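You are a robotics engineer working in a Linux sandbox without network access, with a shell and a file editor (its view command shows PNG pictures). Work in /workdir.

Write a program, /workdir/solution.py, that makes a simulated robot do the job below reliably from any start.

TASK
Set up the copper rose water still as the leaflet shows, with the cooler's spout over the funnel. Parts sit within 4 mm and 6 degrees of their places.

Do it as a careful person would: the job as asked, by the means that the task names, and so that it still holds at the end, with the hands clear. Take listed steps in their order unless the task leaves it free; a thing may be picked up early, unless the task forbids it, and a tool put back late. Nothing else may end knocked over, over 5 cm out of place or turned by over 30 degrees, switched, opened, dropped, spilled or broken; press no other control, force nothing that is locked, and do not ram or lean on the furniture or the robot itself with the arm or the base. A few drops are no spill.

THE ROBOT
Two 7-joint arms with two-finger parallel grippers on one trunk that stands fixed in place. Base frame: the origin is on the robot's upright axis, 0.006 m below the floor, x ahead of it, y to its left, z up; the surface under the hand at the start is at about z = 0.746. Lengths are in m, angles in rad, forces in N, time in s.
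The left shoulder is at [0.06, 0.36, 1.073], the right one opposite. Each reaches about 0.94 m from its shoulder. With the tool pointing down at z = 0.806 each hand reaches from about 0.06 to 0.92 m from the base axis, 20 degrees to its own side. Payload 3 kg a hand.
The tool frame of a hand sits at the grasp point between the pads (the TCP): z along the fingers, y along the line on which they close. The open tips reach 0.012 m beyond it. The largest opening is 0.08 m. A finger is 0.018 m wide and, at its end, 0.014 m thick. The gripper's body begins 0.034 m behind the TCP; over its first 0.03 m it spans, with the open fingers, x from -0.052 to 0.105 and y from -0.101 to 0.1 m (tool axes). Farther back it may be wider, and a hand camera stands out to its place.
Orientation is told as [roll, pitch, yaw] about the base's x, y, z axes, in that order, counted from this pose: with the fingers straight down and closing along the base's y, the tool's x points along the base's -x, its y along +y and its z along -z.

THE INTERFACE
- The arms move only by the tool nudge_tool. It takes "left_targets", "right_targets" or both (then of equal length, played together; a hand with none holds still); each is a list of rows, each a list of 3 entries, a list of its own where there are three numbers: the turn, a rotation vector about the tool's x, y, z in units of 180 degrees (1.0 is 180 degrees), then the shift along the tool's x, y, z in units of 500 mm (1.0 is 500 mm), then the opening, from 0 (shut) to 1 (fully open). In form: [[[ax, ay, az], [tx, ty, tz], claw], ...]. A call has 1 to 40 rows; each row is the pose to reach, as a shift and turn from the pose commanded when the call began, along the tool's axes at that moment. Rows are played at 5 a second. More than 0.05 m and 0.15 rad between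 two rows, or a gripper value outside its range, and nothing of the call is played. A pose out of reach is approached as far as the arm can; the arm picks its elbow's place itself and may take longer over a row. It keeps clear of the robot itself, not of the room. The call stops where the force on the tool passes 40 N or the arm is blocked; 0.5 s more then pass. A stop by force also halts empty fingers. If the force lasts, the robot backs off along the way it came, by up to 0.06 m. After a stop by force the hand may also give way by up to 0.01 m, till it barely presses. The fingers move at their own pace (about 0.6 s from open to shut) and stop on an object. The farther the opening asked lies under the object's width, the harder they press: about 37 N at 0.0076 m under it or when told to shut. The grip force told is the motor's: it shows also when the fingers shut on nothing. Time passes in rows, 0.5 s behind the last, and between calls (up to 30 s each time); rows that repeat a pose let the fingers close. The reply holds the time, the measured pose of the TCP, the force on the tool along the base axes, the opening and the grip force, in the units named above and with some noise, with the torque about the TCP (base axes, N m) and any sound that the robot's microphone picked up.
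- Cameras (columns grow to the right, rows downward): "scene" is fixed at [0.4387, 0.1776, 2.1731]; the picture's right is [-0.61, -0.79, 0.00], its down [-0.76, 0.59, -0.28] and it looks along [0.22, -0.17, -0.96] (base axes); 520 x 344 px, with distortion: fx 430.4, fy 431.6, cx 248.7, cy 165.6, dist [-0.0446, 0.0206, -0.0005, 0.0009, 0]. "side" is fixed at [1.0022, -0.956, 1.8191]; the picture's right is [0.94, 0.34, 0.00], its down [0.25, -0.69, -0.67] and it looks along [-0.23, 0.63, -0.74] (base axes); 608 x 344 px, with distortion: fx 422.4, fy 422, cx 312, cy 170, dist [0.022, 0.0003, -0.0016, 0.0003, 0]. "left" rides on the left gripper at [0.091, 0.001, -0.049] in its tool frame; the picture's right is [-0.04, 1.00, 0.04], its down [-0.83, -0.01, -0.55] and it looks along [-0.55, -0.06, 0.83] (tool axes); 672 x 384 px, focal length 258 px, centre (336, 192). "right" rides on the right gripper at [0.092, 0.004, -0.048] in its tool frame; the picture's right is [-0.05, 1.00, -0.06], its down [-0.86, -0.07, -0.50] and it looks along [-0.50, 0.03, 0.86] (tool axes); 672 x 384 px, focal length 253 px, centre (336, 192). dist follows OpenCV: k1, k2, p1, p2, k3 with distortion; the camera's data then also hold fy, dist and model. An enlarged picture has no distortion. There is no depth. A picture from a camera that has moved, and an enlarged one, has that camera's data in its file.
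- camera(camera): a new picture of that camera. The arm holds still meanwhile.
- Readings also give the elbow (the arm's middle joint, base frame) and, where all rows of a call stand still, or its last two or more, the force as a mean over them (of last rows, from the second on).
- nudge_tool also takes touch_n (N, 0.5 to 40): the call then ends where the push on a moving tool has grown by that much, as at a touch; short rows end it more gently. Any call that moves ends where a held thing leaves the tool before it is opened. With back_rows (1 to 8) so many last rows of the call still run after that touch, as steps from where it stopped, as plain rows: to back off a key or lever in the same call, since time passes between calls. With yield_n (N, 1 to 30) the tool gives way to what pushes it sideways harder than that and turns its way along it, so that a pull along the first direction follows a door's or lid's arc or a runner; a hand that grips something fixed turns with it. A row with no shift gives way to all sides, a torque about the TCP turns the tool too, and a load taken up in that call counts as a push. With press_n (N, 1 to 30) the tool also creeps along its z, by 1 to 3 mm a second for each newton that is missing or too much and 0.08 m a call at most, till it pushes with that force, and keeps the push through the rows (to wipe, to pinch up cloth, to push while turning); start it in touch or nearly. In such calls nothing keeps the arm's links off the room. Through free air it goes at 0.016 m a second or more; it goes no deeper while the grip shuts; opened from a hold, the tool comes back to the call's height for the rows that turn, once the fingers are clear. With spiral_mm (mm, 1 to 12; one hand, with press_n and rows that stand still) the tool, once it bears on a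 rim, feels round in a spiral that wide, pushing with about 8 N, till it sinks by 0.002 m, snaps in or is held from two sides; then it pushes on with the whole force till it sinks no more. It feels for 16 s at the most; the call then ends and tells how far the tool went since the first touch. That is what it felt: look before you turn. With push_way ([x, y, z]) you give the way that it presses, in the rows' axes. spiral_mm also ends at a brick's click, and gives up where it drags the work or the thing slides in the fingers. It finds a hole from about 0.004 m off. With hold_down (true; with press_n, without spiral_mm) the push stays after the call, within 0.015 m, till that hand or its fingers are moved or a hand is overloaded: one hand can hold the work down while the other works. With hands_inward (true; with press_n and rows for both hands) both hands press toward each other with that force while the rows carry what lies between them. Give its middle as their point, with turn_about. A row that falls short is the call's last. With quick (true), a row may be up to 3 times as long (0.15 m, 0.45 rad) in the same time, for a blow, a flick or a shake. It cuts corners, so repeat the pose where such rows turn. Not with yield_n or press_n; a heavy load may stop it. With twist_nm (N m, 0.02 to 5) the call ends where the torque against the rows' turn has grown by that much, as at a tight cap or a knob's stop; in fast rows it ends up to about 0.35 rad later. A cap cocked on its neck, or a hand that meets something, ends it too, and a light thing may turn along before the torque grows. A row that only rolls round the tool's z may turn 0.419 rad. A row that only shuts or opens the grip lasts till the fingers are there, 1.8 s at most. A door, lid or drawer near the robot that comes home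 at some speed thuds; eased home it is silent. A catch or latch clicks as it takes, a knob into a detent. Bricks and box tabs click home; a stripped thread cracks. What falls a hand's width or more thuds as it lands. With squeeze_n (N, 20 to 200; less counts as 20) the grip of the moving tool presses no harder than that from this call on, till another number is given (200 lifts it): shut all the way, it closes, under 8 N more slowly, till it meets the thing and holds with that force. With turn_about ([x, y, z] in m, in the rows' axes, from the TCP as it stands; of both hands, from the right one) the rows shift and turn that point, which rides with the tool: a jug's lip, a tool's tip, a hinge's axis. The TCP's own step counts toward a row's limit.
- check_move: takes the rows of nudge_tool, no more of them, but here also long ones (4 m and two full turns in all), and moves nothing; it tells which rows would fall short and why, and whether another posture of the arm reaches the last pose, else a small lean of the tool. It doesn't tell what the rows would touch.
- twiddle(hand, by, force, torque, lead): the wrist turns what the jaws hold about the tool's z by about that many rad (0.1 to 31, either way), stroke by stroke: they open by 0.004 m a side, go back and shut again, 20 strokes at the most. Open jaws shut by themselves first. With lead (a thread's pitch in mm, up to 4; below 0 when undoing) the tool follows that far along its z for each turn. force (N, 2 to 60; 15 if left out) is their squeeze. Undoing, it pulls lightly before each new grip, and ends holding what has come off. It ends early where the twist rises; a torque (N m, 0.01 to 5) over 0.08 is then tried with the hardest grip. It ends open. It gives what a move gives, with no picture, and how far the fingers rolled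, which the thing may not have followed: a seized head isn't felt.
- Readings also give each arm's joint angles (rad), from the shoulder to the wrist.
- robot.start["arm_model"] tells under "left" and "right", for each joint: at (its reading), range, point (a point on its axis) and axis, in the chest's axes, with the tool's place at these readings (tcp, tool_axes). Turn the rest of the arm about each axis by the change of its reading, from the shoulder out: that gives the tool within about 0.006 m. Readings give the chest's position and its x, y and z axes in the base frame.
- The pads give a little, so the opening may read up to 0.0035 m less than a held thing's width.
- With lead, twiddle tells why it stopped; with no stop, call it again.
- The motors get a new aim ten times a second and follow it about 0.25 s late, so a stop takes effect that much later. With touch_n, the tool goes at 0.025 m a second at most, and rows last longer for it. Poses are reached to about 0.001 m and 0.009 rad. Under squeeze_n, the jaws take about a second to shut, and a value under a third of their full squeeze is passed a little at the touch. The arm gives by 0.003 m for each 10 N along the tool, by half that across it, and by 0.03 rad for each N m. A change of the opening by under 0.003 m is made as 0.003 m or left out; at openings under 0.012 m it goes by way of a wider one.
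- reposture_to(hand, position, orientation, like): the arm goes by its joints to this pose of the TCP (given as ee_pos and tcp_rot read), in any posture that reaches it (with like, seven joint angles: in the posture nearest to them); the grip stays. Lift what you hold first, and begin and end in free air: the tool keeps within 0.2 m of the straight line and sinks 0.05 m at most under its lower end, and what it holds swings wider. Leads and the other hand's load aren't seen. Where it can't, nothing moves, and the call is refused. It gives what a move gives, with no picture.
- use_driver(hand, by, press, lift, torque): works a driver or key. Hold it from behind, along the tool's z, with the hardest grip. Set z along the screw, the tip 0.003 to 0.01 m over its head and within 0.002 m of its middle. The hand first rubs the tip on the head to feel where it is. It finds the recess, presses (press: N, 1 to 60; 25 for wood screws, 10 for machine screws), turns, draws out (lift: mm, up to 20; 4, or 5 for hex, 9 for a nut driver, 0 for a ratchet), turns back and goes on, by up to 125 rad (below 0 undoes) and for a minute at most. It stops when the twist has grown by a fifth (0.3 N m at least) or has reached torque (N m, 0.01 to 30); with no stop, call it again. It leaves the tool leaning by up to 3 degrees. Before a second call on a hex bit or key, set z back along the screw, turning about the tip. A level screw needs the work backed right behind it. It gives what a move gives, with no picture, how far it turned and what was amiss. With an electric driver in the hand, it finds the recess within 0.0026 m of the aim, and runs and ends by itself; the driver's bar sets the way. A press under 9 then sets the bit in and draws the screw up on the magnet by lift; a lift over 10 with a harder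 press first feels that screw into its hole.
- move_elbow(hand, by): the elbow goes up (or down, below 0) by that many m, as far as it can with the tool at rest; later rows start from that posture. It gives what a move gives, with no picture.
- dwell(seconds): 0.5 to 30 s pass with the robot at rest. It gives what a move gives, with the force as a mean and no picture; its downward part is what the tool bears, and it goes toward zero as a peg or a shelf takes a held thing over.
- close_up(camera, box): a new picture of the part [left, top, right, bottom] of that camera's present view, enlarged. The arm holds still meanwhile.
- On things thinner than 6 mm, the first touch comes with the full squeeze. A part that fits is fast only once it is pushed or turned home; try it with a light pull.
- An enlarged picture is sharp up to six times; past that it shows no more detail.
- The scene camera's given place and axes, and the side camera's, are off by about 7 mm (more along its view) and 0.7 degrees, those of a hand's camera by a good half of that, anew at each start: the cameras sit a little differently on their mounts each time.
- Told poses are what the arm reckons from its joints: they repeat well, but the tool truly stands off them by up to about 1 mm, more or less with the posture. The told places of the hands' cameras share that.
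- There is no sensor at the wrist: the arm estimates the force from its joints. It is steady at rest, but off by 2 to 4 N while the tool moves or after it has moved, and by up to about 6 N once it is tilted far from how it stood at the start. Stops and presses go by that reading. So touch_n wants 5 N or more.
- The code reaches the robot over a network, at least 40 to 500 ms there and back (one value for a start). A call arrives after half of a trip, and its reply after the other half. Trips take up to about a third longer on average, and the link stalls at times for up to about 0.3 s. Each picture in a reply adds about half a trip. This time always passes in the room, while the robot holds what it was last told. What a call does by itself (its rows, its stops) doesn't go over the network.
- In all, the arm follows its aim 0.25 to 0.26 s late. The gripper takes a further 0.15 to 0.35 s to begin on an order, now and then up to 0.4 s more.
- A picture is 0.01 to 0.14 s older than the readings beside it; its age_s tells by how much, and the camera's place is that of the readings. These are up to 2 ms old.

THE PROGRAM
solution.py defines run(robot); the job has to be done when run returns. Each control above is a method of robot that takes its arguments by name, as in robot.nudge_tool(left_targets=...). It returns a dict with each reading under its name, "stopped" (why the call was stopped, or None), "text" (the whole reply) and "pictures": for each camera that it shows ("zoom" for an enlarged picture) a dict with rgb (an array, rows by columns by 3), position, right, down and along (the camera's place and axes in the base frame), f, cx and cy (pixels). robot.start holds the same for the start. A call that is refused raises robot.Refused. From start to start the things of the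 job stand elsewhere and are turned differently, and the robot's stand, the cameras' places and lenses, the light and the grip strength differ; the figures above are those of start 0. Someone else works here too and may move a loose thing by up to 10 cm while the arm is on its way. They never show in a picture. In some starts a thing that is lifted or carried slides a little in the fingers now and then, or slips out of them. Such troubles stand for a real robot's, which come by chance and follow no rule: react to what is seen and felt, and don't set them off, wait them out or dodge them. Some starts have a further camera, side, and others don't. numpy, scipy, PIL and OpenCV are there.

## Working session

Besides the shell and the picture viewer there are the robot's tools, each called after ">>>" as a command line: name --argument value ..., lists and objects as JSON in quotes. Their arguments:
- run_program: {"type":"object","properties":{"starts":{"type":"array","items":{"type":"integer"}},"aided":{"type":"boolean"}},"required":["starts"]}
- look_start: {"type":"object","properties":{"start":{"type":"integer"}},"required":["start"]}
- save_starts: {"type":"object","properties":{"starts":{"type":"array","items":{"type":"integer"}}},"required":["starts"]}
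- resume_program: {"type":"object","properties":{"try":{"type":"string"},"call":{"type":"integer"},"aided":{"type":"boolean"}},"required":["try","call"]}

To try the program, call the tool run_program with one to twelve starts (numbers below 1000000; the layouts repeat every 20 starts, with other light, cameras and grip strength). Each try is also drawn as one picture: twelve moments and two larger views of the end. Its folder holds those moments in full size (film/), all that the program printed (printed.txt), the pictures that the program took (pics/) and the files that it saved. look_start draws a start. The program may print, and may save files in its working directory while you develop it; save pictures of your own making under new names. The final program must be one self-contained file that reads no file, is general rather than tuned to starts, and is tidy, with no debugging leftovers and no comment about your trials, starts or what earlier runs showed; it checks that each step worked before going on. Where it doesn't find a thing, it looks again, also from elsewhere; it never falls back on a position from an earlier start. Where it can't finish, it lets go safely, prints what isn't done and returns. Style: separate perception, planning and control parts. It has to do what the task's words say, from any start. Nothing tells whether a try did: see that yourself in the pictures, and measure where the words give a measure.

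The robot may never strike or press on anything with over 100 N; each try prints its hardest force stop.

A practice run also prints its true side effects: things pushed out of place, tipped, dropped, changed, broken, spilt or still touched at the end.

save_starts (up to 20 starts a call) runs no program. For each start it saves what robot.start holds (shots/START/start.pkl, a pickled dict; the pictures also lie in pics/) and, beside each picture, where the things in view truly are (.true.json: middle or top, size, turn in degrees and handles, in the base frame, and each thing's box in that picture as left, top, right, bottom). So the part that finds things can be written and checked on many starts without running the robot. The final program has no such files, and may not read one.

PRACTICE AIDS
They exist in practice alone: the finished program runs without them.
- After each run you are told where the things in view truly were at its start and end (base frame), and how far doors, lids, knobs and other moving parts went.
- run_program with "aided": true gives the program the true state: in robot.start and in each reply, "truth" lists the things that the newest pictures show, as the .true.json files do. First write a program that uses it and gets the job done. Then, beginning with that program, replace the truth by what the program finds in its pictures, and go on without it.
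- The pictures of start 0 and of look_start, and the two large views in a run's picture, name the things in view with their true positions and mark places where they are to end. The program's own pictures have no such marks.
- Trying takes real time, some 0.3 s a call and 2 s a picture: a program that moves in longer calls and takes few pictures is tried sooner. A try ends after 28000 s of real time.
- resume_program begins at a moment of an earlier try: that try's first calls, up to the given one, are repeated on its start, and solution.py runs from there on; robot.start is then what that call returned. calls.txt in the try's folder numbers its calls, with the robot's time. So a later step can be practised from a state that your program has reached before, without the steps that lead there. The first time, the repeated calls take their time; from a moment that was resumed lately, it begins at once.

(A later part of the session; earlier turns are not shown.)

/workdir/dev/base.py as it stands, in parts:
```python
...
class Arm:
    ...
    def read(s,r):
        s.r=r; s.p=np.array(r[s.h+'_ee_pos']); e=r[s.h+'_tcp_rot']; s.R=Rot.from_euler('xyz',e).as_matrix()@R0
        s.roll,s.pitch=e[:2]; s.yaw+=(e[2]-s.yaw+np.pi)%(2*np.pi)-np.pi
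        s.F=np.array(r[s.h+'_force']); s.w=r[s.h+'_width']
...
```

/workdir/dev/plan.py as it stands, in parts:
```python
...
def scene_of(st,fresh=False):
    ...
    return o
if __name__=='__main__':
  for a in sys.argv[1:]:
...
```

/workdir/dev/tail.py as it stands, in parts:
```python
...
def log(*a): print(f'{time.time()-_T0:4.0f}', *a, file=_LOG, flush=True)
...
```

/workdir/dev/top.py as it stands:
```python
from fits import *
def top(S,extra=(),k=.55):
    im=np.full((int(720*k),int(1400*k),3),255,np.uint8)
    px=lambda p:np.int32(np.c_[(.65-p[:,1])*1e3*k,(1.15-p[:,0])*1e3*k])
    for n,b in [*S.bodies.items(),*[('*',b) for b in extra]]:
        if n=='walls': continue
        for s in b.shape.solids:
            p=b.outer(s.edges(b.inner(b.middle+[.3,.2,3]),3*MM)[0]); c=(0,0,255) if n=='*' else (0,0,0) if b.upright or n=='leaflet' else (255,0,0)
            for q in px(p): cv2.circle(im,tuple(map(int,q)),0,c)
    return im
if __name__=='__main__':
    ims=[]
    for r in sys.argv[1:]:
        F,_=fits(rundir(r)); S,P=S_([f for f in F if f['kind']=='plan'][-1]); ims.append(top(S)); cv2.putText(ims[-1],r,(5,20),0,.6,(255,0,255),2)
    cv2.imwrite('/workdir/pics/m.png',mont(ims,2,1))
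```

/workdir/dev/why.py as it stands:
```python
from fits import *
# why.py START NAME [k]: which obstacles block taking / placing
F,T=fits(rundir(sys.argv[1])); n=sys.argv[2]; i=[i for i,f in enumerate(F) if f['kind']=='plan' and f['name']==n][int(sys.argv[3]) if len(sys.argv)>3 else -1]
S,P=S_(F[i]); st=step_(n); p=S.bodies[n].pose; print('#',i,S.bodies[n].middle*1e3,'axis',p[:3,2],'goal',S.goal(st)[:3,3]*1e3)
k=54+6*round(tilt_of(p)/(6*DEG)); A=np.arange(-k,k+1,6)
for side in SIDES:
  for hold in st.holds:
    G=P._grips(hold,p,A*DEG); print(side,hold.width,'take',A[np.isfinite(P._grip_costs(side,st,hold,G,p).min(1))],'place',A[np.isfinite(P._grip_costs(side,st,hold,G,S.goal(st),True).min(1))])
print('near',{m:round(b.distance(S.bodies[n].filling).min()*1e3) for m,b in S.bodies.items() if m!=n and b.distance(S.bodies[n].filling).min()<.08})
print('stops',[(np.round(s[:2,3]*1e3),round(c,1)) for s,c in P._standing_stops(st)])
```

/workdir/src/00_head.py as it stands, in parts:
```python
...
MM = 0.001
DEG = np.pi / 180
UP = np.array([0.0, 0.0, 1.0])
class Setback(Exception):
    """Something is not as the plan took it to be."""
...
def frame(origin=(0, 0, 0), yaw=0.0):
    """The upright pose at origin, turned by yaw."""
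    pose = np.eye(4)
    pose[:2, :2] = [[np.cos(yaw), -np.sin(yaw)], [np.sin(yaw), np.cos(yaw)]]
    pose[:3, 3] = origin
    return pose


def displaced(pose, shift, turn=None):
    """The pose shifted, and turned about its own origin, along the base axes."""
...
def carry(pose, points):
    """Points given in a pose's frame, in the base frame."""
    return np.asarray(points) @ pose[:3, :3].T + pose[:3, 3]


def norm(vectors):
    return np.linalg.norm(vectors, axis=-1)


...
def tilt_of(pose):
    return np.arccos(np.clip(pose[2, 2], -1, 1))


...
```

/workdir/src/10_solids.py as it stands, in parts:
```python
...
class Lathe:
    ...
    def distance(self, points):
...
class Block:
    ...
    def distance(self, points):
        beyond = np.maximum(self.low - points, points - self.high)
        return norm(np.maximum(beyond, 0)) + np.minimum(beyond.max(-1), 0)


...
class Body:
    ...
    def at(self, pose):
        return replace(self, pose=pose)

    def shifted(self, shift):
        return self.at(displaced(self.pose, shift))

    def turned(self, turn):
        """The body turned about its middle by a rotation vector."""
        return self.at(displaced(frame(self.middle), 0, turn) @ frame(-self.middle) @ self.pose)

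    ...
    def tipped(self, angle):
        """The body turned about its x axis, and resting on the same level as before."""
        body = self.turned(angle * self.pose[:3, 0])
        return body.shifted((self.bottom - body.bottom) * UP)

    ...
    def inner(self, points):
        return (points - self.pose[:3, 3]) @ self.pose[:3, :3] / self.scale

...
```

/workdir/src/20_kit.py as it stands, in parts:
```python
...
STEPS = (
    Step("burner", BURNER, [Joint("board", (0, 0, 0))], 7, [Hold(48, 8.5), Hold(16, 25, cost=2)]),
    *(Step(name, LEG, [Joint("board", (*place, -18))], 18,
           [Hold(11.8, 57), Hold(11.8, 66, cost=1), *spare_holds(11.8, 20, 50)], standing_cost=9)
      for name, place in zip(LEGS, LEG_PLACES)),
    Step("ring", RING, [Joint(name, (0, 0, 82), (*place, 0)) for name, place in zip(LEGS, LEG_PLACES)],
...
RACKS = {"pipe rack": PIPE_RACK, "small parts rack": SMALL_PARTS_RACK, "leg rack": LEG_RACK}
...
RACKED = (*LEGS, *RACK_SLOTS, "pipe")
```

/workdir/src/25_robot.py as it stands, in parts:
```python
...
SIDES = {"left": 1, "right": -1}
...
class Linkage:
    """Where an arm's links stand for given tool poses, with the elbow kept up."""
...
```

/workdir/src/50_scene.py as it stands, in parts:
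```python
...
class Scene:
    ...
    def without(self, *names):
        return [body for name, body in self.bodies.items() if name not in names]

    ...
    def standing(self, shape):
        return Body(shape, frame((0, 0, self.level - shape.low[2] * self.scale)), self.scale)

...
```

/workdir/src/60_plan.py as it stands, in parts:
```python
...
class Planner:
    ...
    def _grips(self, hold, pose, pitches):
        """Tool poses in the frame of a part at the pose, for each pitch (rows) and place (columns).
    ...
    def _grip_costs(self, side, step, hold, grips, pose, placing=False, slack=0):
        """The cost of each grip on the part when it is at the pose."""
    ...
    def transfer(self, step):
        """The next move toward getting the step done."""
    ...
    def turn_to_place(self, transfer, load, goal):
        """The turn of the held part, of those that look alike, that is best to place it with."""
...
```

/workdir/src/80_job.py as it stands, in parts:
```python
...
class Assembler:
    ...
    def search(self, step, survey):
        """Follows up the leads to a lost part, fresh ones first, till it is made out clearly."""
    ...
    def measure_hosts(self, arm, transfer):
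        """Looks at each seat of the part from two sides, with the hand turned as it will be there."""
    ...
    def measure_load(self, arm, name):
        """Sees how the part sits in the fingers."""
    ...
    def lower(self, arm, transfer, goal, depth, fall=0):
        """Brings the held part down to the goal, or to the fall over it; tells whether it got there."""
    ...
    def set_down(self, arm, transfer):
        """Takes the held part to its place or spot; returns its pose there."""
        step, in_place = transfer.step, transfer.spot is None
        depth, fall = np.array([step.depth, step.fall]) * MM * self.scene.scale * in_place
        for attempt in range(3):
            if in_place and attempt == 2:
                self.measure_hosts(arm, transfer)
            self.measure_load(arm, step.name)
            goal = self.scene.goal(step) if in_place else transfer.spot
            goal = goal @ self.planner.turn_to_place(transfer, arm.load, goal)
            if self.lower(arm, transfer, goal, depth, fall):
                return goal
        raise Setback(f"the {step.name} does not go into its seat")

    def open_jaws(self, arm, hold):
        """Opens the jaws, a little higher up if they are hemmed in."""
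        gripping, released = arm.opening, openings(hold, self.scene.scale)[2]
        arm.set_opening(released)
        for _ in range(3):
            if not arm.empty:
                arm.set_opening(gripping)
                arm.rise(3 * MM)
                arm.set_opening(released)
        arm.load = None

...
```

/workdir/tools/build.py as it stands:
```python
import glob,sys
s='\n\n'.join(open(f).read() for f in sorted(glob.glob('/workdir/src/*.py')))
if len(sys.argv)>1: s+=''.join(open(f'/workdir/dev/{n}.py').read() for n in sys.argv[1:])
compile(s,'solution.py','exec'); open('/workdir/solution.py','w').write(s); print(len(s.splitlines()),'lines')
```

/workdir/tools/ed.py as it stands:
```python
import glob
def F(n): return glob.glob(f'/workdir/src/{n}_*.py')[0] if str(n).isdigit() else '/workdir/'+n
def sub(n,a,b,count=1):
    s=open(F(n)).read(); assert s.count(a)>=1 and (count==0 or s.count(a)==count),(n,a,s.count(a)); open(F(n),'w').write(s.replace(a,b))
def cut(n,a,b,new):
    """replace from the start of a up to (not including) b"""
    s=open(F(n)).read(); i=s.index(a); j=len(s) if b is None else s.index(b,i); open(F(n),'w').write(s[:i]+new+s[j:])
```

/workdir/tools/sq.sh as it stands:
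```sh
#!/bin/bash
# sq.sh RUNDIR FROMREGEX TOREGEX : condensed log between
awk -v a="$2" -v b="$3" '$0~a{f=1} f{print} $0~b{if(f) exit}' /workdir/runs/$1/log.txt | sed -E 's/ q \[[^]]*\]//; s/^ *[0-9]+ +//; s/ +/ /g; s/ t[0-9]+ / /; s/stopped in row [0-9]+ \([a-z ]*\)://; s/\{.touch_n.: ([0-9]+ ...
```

```bash
cd /workdir && for s in 5000 2019 5003 5005 5009; do echo "== $s"; tools/sq.sh 026_start$s 'FORCED pipe' '== thermo' | grep -E 'FORCED|^==|RESULT|SETBACK|fallen.*q 0.[6-9]' | cut -c1-110 | head -9; done; for s in 5012 5005 5009; do echo "=== $s"; grep -B4 -E 'SETBACK.*(stopped|go into)' runs/026_start$s/log.txt | sed -E 's/^ *[0-9]+ +//; s/ +/ /g; s/ t[0-9]+ / /; s/stopped in row [0-9]+ \([a-z ]*\)://; s/\{.touch_n.: ([0-9]+)\}/T\1/' | cut -c1-170; done
```

```text
== 5000
NOTE FORCED pipe c534 [692.6 130. 874.8] fall 80
SETBACK dropped for a test
NOTE fallen #132 PIPE q 0.80 [692.1 132.3 812. ] tilt 0
== pipe left hold 0 cost 3.3 pitch,yaw [ 23.6 -43.5] 
RESULT pipe off [ 1.1 -0.7 -0.8] tilt 0.8 yaw -0.6 q 0.85
== thermometer right hold 0 cost 3.9 pitch,yaw [-18. -11.9] 
== 2019
NOTE FORCED pipe c592 [ 621. -194.1 827.2] fall 45
SETBACK dropped for a test
NOTE fallen #147 PIPE q 0.85 [ 577.9 -193.1 740.8] tilt 91
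== pipe right hold 0 cost 6.3 pitch,yaw [ 60.5 135.7] 
RESULT pipe off [ 0. 0.1 -0.2] tilt 0.2 yaw 0.2 q 0.91
== thermometer right hold 0 cost 3.9 pitch,yaw [24. 1.2] 
== 5003
NOTE FORCED pipe c512 [ 729.1 -250.3 875. ] fall 94
SETBACK dropped for a test
NOTE fallen #134 PIPE q 0.91 [ 723.2 -287.1 740.6] tilt 90
== pipe right hold 3 cost 28.2 pitch,yaw [ 12.2 148.7] SPOT [ 665. -144.8 738.4]
RESULT pipe off [-1. -0.2 4.3] tilt 90.8 yaw -0.1 q 0.88
== pipe right hold 0 cost 14.7 pitch,yaw [54.8 87.8] 
RESULT pipe off [ 0.6 -0.4 -0.1] tilt 0.7 yaw 0.2 q 0.90
== pipe right hold 0 cost 4.1 pitch,yaw [ 35.5 -82. ] 
RESULT pipe off [1.3 1.2 0.9] tilt 0.8 yaw 0.3 q 0.75
== 5005
NOTE FORCED pipe c527 [ 668.9 -188.1 827.6] fall 49
SETBACK dropped for a test
NOTE fallen #135 PIPE q 0.86 [ 648.4 -159.3 745.1] tilt 65
== pipe right hold 2 cost 27.4 pitch,yaw [ 7.1 -2.3] SPOT [ 601.5 -404.7 735.1]
RESULT pipe off [0.6 0.5 2.3] tilt 90.0 yaw 0.0 q 0.87
== pipe right hold 0 cost 13.8 pitch,yaw [ 53.9 -91.6] 
SETBACK the right hand was stopped on its way
NOTE fallen #152 PIPE q 0.88 [ 658.1 -422.8 736.7] tilt 90
== pipe right hold 0 cost 13.8 pitch,yaw [ 54.1 -69.5] 
== 5009
NOTE FORCED pipe c702 [ 600.4 -282.4 855.6] fall 64
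SETBACK dropped for a test
SETBACK the pipe was not found
SETBACK the pipe was not found
SETBACK the pipe was not found
SETBACK the pipe was not found
SETBACK the pipe was not found
=== 5012
mv c69 l n9 [715.2 211.3 782.1] [ 0. -11.9 179.8] F [ 0.7 -1.6 1.6] w 45.2 q [-0.3 1. 0.6 1.4 -0.6 1.1 -2.6] 
load #6 q 0.92 rot [-0.1 -0. 0. ] foot [-0.2 0.8 -0.1] tilt [-0. 0.1] 
mv c71 l n16 [762.1 110.7 797.6] [ -0.2 -12.2 -92.8] F [-1.9 -1.4 0.9] w 30.0 q [-0. 1. 0.5 1.3 -0.2 0.8 -1.2] STOP  the held thing left the tool;
NOTE SLIPOUT burner c71 [762.1 110.7 797.6]
SETBACK the left hand was stopped on its way
--
mv c383 l n9 [737.6 390.7 817.1] [ 0.1 17.9 0.2] F [2.1 1.1 0.2] w 11.8 q [-0.1 0.9 0.1 1.3 -0.1 1.3 0. ] 
load #85 q 0.77 rot [-0.2 -0.3 -0. ] foot [ 0.3 -0.1 -0.1] tilt [-0.3 0.2] 
mv c385 l n19 [775.6 183.7 839.3] [ 0. 18.4 -105.5] F [ 2. -0.2 -0.1] w 0.0 q [ 0.1 0.9 0.3 1.3 -0.6 1. -1.2] STOP  the held thing left the tool;
NOTE SLIPOUT petal sieve c385 [775.6 183.7 839.3]
SETBACK the left hand was stopped on its way
=== 5005
mv c656 r n9 [ 641.7 -501.2 778.2] [ -2.2 54. -91.5] F [-1.7 -0.2 0. ] w 12.0 q [ 0. 1. -0.7 1.6 1.3 1.7 0.5] 
load #149 q 0.95 rot [-0. -0. -0.1] foot [ 0.1 -0.4 0.3] tilt [ 0.3 -57.3] 
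mv c658 r n18 [ 675.3 -469.4 793. ] [ -1.5 43.9 -59.3] F [-2. -1.3 -0.6] w 0.0 q [ 0.1 1.2 -0.7 1.2 1. 1.8 0.3] STOP  the held thing left the tool; heard=thud
NOTE SLIPOUT pipe c658 [ 675.3 -469.4 793. ]
SETBACK the right hand was stopped on its way
=== 5009
load #42 q 0.92 rot [-0.1 0.1 0. ] foot [ 0.4 -0.2 -0.1] tilt [0.5 0. ] 
mv c194 r n16 T14 [769.4 -92.3 830.5] [ 0.2 -0.1 25. ] F [ 0.6 -0.1 -0.6] w 11.4 q [ 0.4 1. -0.1 1.2 0.1 1. -0.1] STOP  the force on the tool changed
load #43 q 0.91 rot [-0.5 0.9 0. ] foot [-0.9 -0.5 -0.6] tilt [1.1 0.3] 
mv c196 r n8 [769.2 -91.9 856.5] [ 0.2 -0.1 25. ] F [ 0.2 0.8 -0.6] w 11.4 q [ 0.4 0.9 -0.1 1.2 0.1 1. -0.1] 
SETBACK the third leg does not go into its seat
--
load #121 q 0.89 rot [0.1 0. 0. ] foot [-0.1 0.2 0.2] tilt [-0.1 -0.2] 
mv c494 r n9 T14 [ 756.9 -233.2 808.5] [-0.3 5.5 -4.4] F [ 0.4 -0.5 -0.5] w 31.6 q [ 0.3 0.9 -0.1 1.4 0.2 1. 0.2] STOP  the force on the tool changed
load #122 q 0.87 rot [0. 0. 0.] foot [-0. 0.1 0.2] tilt [ 0.4 -0. ] 
mv c496 r n8 [ 757.5 -233.4 837.9] [-0.3 5.3 -4.4] F [-0.1 0.7 0.7] w 31.6 q [ 0.3 0.8 -0.1 1.4 0.1 1. 0.2] 
SETBACK the phial does not go into its seat
```

```bash
cd /workdir && tools/sq.sh 026_start5009 '== second leg' '== ring' | grep -E -v '^mv.*[0-9] $' | cut -c1-130 | head -40; echo; tools/sq.sh 026_start5009 '== phial' '== pillar' | grep -E -v '^mv.*[0-9] $' | cut -c1-130 | grep -E -v '^load' | head -24
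```

```text
== second leg right hold 0 cost 3.8 pitch,yaw [-12. -71.8] 
fit #18 board 2 q 0.86 d [-0.1 0. 0.3] at [ 784.6 -125.1 757.9] tilt [0.1 0.3] yaw -104.6
fit #19 second leg 1 q 0.95 d [0.5 0.1 1. ] at [ 811.1 -474.7 793.5] tilt [0. 0.] yaw 88.2
fit #20 second leg 1 q 0.94 d [ 0.1 0.1 -0.3] at [ 811.2 -474.6 793.2] tilt [0. 0.] yaw 88.2
fit #21 second leg 1 q 0.93 d [ 0.6 -1.5 0. ] at [ 811.9 -476.1 793.2] tilt [0. 0.] yaw 88.2
load #22 q 0.94 rot [ 0.3 0.2 -0. ] foot [-0.6 1.6 0.3] tilt [ 0.2 -0.3] 
load #23 q 0.94 rot [ 0. -0.2 0. ] foot [-0. 0.1 -0.1] tilt [-0.6 0.2] 
mv c139 r n18 T7 [788.6 -8.9 832.6] [ -0.1 -12.8 5.1] F [-0.6 1.4 1.6] w 11.6 STOP  the force on the tool changed
load #24 q 0.93 rot [0. 0.1 0. ] foot [-0.2 -0.2 -0.2] tilt [-0.4 0.1] 
RELEASE off [0.4 0. 0.9] F [-0.7 3.4 -2.8]
fit #25 second leg 2 q 0.93 d [ 0.2 -0.3 0.7] at [789.2 -9.2 793.2] tilt [-0.1 -0. ] yaw 165.4
RESULT second leg off [ 0.3 -0.3 0.7] tilt 0.1 yaw 0.0 q 0.93
plan #26
== third leg right hold 0 cost 3.3 pitch,yaw [ 0. -1.8] 
fit #27 board 2 q 0.90 d [ 0.1 -0.2 -0.5] at [ 784.7 -125.3 757.4] tilt [-0.1 -0. ] yaw -104.8
fit #28 third leg 1 q 0.96 d [-0.8 0.4 1.3] at [ 809.6 -518.8 793.7] tilt [0. 0.] yaw 88.2
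fit #29 third leg 1 q 0.97 d [-0.2 -0.1 -0.6] at [ 809.4 -518.9 793.1] tilt [0. 0.] yaw 88.2
fit #30 third leg 1 q 0.97 d [0.6 0.3 0. ] at [ 810. -518.6 793.1] tilt [0. 0.] yaw 88.2
load #31 q 0.96 rot [-0.1 -0.3 -0. ] foot [0.5 0.4 0.1] tilt [-0.3 0.1] 
load #32 q 0.93 rot [ 0.1 -0.2 -0. ] foot [-0.1 -0.4 0.6] tilt [-0.1 0.2] 
mv c170 r n18 T7 [768.3 -92.1 831.5] [-0.3 0.2 24.9] F [-0.2 0.2 0.3] w 11.6 STOP  the force on the tool changed
load #33 q 0.91 rot [-0.2 0.2 -0. ] foot [-0.5 0.1 -0.2] tilt [0.1 0.4] 
mv c172 r n16 T14 [768.5 -92.7 830.5] [ 0.2 0.3 24.9] F [-0.6 -1.6 -0.2] w 11.6 STOP  the force on the tool changed
load #34 q 0.92 rot [-0.3 0.3 -0. ] foot [-0.6 -0.2 -0.3] tilt [0.5 0.1] 
load #35 q 0.93 rot [-0. 0.1 -0. ] foot [-0.6 0.3 0. ] tilt [ 0.2 -0.1] 
load #36 q 0.93 rot [-0.1 0.2 -0. ] foot [-0.5 -0.4 0.2] tilt [0.2 0.4] 
mv c179 r n18 T7 [768.3 -91.9 831.2] [-0.4 -0.1 24.9] F [-1. -0.7 -0.7] w 11.6 STOP  the force on the tool changed
load #37 q 0.92 rot [-0. -0.1 -0. ] foot [ 0.4 -0.1 0. ] tilt [-0.3 0.3] 
mv c181 r n16 T14 [768.3 -92. 830.5] [-0.4 -0.1 24.9] F [-0.3 0.5 -0.1] w 11.4 STOP  the force on the tool changed
load #38 q 0.92 rot [-0.3 0.4 -0. ] foot [-0.3 -0.4 -0.3] tilt [0.2 0.5] 
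fit #39 board 2 q 0.89 d [ 0.1 0.2 -0.3] at [ 784.8 -125. 757.2] tilt [-0. 0.1] yaw -104.8
load #40 q 0.94 rot [-0.2 0.2 -0. ] foot [ 0.1 -0. -0.1] tilt [0.4 0.1] 
load #41 q 0.93 rot [ 0. -0. 0.] foot [-0.3 0. 0.2] tilt [ 0.3 -0.1] 
mv c192 r n18 T7 [769.1 -92. 831.4] [ 0.2 0.1 25. ] F [-1.5 0.3 0.2] w 11.4 STOP  the force on the tool changed
load #42 q 0.92 rot [-0.1 0.1 0. ] foot [ 0.4 -0.2 -0.1] tilt [0.5 0. ] 
mv c194 r n16 T14 [769.4 -92.3 830.5] [ 0.2 -0.1 25. ] F [ 0.6 -0.1 -0.6] w 11.4 STOP  the force on the tool changed
load #43 q 0.91 rot [-0.5 0.9 0. ] foot [-0.9 -0.5 -0.6] tilt [1.1 0.3] 
SETBACK the third leg does not go into its seat
load #44 q 0.96 rot [-0.1 0.5 0. ] foot [-0.3 -0.4 -0.5] tilt [0.7 0.3] 
mv c202 r n22 T7 [ 810.9 -518.4 815.1] [-0.2 -0.6 -1.8] F [-0.1 1.5 0.8] w 11.4 STOP  the force on the tool change

== phial right hold 0 cost 2.9 pitch,yaw [ 6. 40.] 
fit #106 board 2 q 0.88 d [-0.4 -0.3 0.5] at [ 784.5 -125.4 757.7] tilt [-0.3 -0.1] yaw -104.6
fit #107 phial 1 q 0.89 d [-0.3 -0. 0.8] at [ 666.6 -462.7 774. ] tilt [0. 0.] yaw 0.0
fit #108 phial 1 q 0.86 d [-0.1 0.1 -0.3] at [ 666.6 -462.6 773.6] tilt [0. 0.] yaw 0.0
fit #109 phial 1 q 0.87 d [-0.2 0.3 -0.5] at [ 666.4 -462.4 773.1] tilt [0. 0.] yaw 0.0
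mv c470 r n12 T7 [ 757.1 -233.1 809.6] [-0.6 5.1 -4.5] F [-0.3 -0.5 0.7] w 31.6 STOP  the force on the tool changed
mv c472 r n9 T14 [ 756.8 -233.2 809.2] [-0.2 5.4 -5. ] F [ 0.3 -1. -0.8] w 31.6 STOP  the force on the tool changed
mv c479 r n12 T7 [ 757.2 -233.8 809.7] [-0.1 5.3 -4.5] F [-0.1 -1. -1.3] w 31.6 STOP  the force on the tool changed
mv c481 r n9 T14 [ 757. -233.7 809.5] [-0.2 5.4 -4.5] F [-0.3 -0.2 -0.4] w 31.6 STOP  the force on the tool changed
fit #118 board 2 q 0.87 d [-0.1 -0. 0.1] at [ 784.4 -125.4 757.8] tilt [-0.2 0. ] yaw -104.6
mv c492 r n12 T7 [ 757.3 -232.6 809.7] [-0.1 5. -4.8] F [-0.5 0.3 -0.8] w 31.6 STOP  the force on the tool changed
mv c494 r n9 T14 [ 756.9 -233.2 808.5] [-0.3 5.5 -4.4] F [ 0.4 -0.5 -0.5] w 31.6 STOP  the force on the tool changed
SETBACK the phial does not go into its seat
mv c500 r n12 T7 [ 667.1 -462.1 784.7] [-0.7 5. 40. ] F [-1.1 -0.8 1.2] w 31.6 STOP  the force on the tool changed
RELEASE off [ 0.8 -0.1 1. ] F [-1.1 -0.8 1.2]
fit #124 phial 2 q 0.89 d [0.7 0.4 0.3] at [ 667.1 -462. 773.4] tilt [0.2 0.2] yaw -0.0
RESULT phial off [0.6 0.3 0.3] tilt 0.3 yaw 0.0 q 0.89
posture c520 [ 450.2 -359.7 1330. ] 
gone 0.55 burner #126
stock #126 scale 0.9660 level 0.7432 missing []
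plan #127
== phial right hold 0 cost 2.9 pitch,yaw [ 6.3 40. ] 
posture c535 [ 449.9 360.1 1330.4] 
fit #128 board 2 q 0.88 d [ 0.3 0. -0.2] at [ 784.7 -125.4 757.6] tilt [-0.4 0. ] yaw -104.6
```

```bash
cd /workdir && tools/sq.sh 026_start5009 'fit #128' '== pillar' | grep -E -v '^mv.*[0-9] $' | cut -c1-130 | tail -7; tools/sq.sh 026_start5009 'load #44' '== ring' | grep -E -v '^mv.*[0-9] $' | cut -c1-130 | tail -8; python - <<'EOF'
import glob,re,collections
C=collections.defaultdict(lambda:[0,0,0])
for f in glob.glob('/workdir/runs/02[1-6]_*/log.txt'):
    for blk in re.split(r'\n *\d+ == ',open(f).read())[1:]:
        name=re.split(' left| right',blk)[0].split()[-1]; head=blk.split('\n')[0]
        if 'SPOT' in head or 'RELEASE' not in blk: continue
        b=blk.split('RELEASE')[0]; n=len(re.findall("touch_n': 14",b))
        C[name][0]+=1; C[name][1]+=n>0; C[name][2]+=n>1
print(dict(C))
EOF
```

```text
load #134 q 0.89 rot [-0. 0. -0.] foot [-0.2 0. 0.3] tilt [-0.1 -0.3] 
mv c558 r n9 T14 [ 757.3 -233.6 806.7] [-0.1 5.5 -4.4] F [ 0.6 -0.1 1. ] w 31.4 STOP  the force on the tool changed
RELEASE off [ 0.3 -0.1 0.8] F [ 0.6 -0.1 1. ]
fit #135 phial 2 q 0.92 d [ 0.3 -0.3 0.2] at [ 756.9 -233.7 794.8] tilt [ 0.4 -0. ] yaw -44.6
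RESULT phial off [ 0.1 -0.3 0.2] tilt 0.4 yaw 0.0 q 0.92
plan #136
== pillar right hold 0 cost 2.4 pitch,yaw [-6. -2.1] 
load #52 q 0.96 rot [ 0.1 -0. 0. ] foot [ 0.8 -0.2 -27.6] tilt [ 0.4 -0.1] NOTE third leg slid
load #53 q 0.95 rot [ 0.9 -1.7 -0. ] foot [-0.8 -0.6 1.8] tilt [-1.6 -0.8] 
mv c260 r n18 T7 [771.8 -91.7 841.8] [-0.1 2.5 25. ] F [0.5 0. 0.9] w 6.6 STOP  the force on the tool change
RELEASE off [ 0.7 -0.7 2. ] F [0.5 0. 0.9]
fit #54 third leg 2 q 0.91 d [-1.2 -0.6 -0. ] at [766.3 -93.6 792.4] tilt [1.1 0.5] yaw 115.2
RESULT third leg off [-2.1 -1. -0. ] tilt 1.2 yaw 0.0 q 0.91
plan #55
== ring left hold 1 cost 6.7 pitch,yaw [ 24. -124.4] 
{'burner': [42, 2, 0], 'leg': [124, 19, 2], 'ring': [40, 0, 0], 'boiler': [38, 0, 0], 'plate': [40, 0, 0], 'column': [36, 0, 0], 'sieve': [36, 1, 0], 'dome': [35, 0, 0], 'phial': [35, 8, 1], 'pillar': [29, 4, 0], 'funnel': [29, 0, 0], 'cooler': [28, 0, 0], 'coil': [25, 0, 0], 'pipe': [22, 0, 0], 'thermometer': [19, 1, 0]}
```

```bash
cd /workdir && PYTHONPATH=tools python - <<'EOF'
from ed import *
cut(80,'''        """Takes the held part to its place or spot; returns''','''    def open_jaws''','''        """Takes the held part to its place or spot, trying a little aside if need be; returns its pose."""
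        step, in_place = transfer.step, transfer.spot is None
        depth, fall = np.array([step.depth, step.fall]) * MM * self.scene.scale * in_place
        for attempt in range(7 if in_place else 2):
            if attempt == 3:
                self.measure_hosts(arm, transfer)
            self.measure_load(arm, step.name)
            goal = self.scene.goal(step) if in_place else transfer.spot
            goal = goal @ self.planner.turn_to_place(transfer, arm.load, goal)
            aside = carry(frame(yaw=2.4 * attempt), (MM if attempt else 0, 0, 0))
            if self.lower(arm, transfer, displaced(goal, aside), depth, fall):
                return goal
        raise Setback(f"the {step.name} does not go into its seat")

''')
EOF
tools/sq.sh 026_start5012 '== phial' 'no hand' | grep -E -v '^mv.*[0-9] $' | cut -c1-130 | tail -9; cd dev; python why.py 5012 phial; python top.py 5012
```

```text
mv c499 r n9 [ 722.1 -417.7 827. ] [ 0.1 11.8 0. ] F [ 1.5 0.1 -0.3] w 0.0 STOP  the held thing left the tool;
NOTE SLIPOUT phial c499 [ 722.1 -417.7 827. ]
SETBACK the phial slipped out of the fingers
stock #109 scale 0.9742 level 0.7309 missing ['phial']
leads phial [ 771. -392. 747.3] [ 813. -159.8 782.4]
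posture c529 [ 450. 360.6 1330.2] 
NOTE fallen #110 PHIAL q 0.83 [ 769.9 -390. 747.2] tilt 90
plan #111
SETBACK no hand can bring the phial to its place
# 124 [ 770.26 -390.04  747.49] axis [0.47 0.88 0.  ] goal [ 812.95 -159.83  752.23]
left 33.6 take [] place []
left 20 take [] place []
left 33.6 take [] place []
right 33.6 take [] place [-48 -42 -36 -30 -24 -18 -12  -6   0   6  12  18  24  30  36  42  48  54  60]
right 20 take [] place [-54 -48 -42 -36 -30 -24 -18 -12  -6   0   6  12  18  24  30  36  42  48  54  60  66]
right 33.6 take [] place [42]
near {'table': 1, 'pipe rack': 11, 'cooler': 41, 'small parts rack': 43, 'coil': 74, 'pipe': 49, 'pillar': 66}Traceback (most recent call last):
  File "/workdir/dev/why.py", line 10, in <module>
    print('stops',[(np.round(s[:2,3]*1e3),round(c,1)) for s,c in P._standing_stops(st)])
                                                          ^^^
TypeError: cannot unpack non-iterable Transfer object
```

View /workdir/pics/m.png

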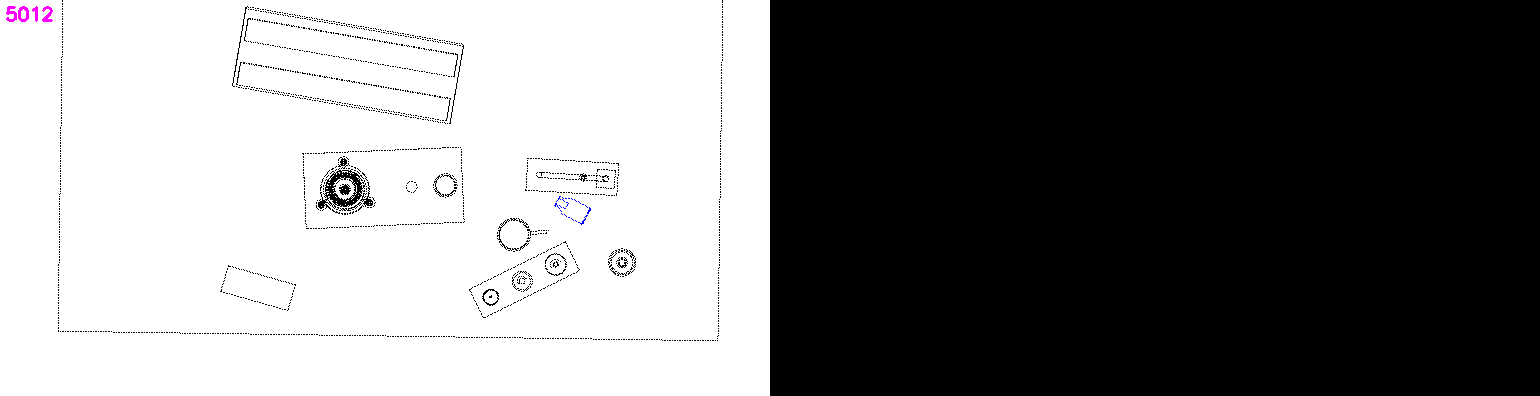

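```bash
cd /workdir && sed -i '$d' dev/why.py && python - <<'EOF'
import glob,re
import numpy as np
n=0;parts=0;out=[]
for f in sorted(glob.glob('/workdir/runs/02[0-6]_*/log.txt')):
    L=open(f).read().split('\n'); parts+=sum('RESULT' in l for l in L); n+=1
    for i,l in enumerate(L):
        if 'left the tool' in l and ' mv ' in l:
            nm=[re.split(' left| right',x.split('== ')[1])[0] for x in L[:i] if '== ' in x][-1].split()[-1]
            if any('FORCED' in x for x in L[i:i+4]): continue
            p=np.array(re.search(r'\[([^\]]*)\]',l).group(1).split(),float); r='?'
            for x in L[i:]:
                m=re.search(r'fallen #\d+ \w+ q (0.[6-9]\d) \[([^\]]*)\] tilt (\d+)',x)
                if m: q=np.array(m.group(2).split(),float); r=f'{m.group(3)}°{np.linalg.norm((q-p)[:2]):.0f}'; break
                if ' == ' in x: break
            out.append(f'{f.split("start")[1][:-8]}:{nm} z{p[2]:.0f} {r}')
print(n,parts,len(out)); print('; '.join(out))
EOF
```

```text
47 655 17
14:boiler z850 0°51; 14:cooler z838 0°9; 30:leg z859 ?; 1010:leg z864 0°1; 2001:leg z867 0°1; 3002:boiler z848 0°70; 7006:burner z812 0°1; 2011:cooler z924 0°39; 5012:leg z845 0°25; 5012:dome z887 0°10; 5005:leg z845 ?; 5009:boiler z838 ?; 5012:column z866 ?; 5005:pipe z793 90°50; 5012:burner z798 0°38; 5012:sieve z839 0°12; 5012:phial z827 90°55
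```

```bash
cd /workdir && cat > dev/hem.py <<'EOF'
from plan import *
def samples(seed,sts,n=2):
  rng=np.random.default_rng(seed)
  for st in sts:
    S=scene_of(st); LK={h:Linkage(h,st0) for h in SIDES}; S.homes={n:b.pose for n,b in S.bodies.items()}
    for step in STEPS:
        g=S.goal(step)
        for rep in range(n if re.search('leg|phial|pillar|funnel|pipe|therm|coil',step.name) else 0):
            for k in range(200):
                u=max(0,rng.uniform(-.3,.8)); p=S.bodies[step.name].middle*(1-u)+g[:3,3]*u+rng.normal(0,.045,3); tilt=step.shape.lies[0] if step.name!='pipe' else rng.choice(step.shape.lies)
                b=S.standing(step.shape).tipped(tilt).turned(rng.uniform(0,6.28)*UP); b=b.shifted((p-b.middle)*(1-UP))
                room=min(o.distance(b.filling).min() for o in S.without('table',step.name))
                if room>0.003 and S.bodies['table'].inner(b.middle)[0]>.01:
                    yield st,step,replace(S,bodies={**S.bodies,step.name:b},installed=list(S.installed)),LK,room; break
        S.bodies[step.name]=S.bodies[step.name].at(g); S.installed.append(step.name)
if __name__=='__main__':
  N=Counter(); X=defaultdict(list)
  for st,step,S2,LK,room in samples(int(sys.argv[1]),map(int,sys.argv[2:])):
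    tight=replace(step,holds=[replace(h,gape=7,play=min(h.play,6)) for h in step.holds]); b=S2.bodies[step.name]
    def ok(bodies):
        P=Planner(replace(S2,bodies=bodies),LK); k=54+6*round(tilt_of(b.pose)/(6*DEG))
        return any(np.isfinite(P._grip_costs(side,tight,h,P._grips(h,b.pose,np.arange(-k,k+1,6)*DEG),b.pose)).any() for h in tight.holds for side in SIDES)
    nm=step.name.split()[-1]; N[nm]+=1
    if ok(S2.bodies): continue
    near=[n for n in S2.bodies if n not in('table',step.name) and S2.bodies[n].distance(b.middle)<.16]
    kind=lambda n:0 if n in S2.installed or n in('board','leaflet','walls') else 1 if n in RACKS else 2 if n in RACKED else 3
    B={k:v for k,v in S2.bodies.items() if k not in near}
    if not ok(B): X[nm].append('reach'); continue
    need=[]
    for n in sorted(near,key=kind):
        if ok({**B,n:S2.bodies[n]}): B[n]=S2.bodies[n]
        else: need.append('FKrl'[kind(n)])
    X[nm].append(f'{"".join(need)}{room*1e3:.0f}')
  for n in N: print(n,N[n],*X[n])
EOF
(timeout 570 python dev/hem.py 1 0 1 2 3 4 5 6 7 8 9 > /tmp/a 2>&1 &); timeout 570 python dev/hem.py 2 10 11 12 13 14 15 16 17 18 19; sleep 8; cat /tmp/a
```

```text
leg 60 Krl3 reach l5 reach l7 l12 l7 l4 l12 l33 l25 l25 l14 l9 l4 ll9 l11
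phial 20 l12
pillar 20
funnel 20 l7 l16 l12 l11 l5 K5 K8 l7 l8
coil 20 F7
pipe 20 K10 reach
thermometer 20 K4 F8
leg 60 l12 reach l13 l19 l3 l3 l5 F20 l8 l9 l9 F19
phial 20
pillar 20 K20 F10 reach reach
funnel 20 l16 l10 FFl15 Kl12 K12 l6 K5
coil 20
pipe 20 reach reach reach reach
thermometer 20 K4 F46 reach
```

```bash
cd /workdir && python tools/lint.py; python tools/build.py tail
```

```text
long lines [] total 2192
2296 lines
```

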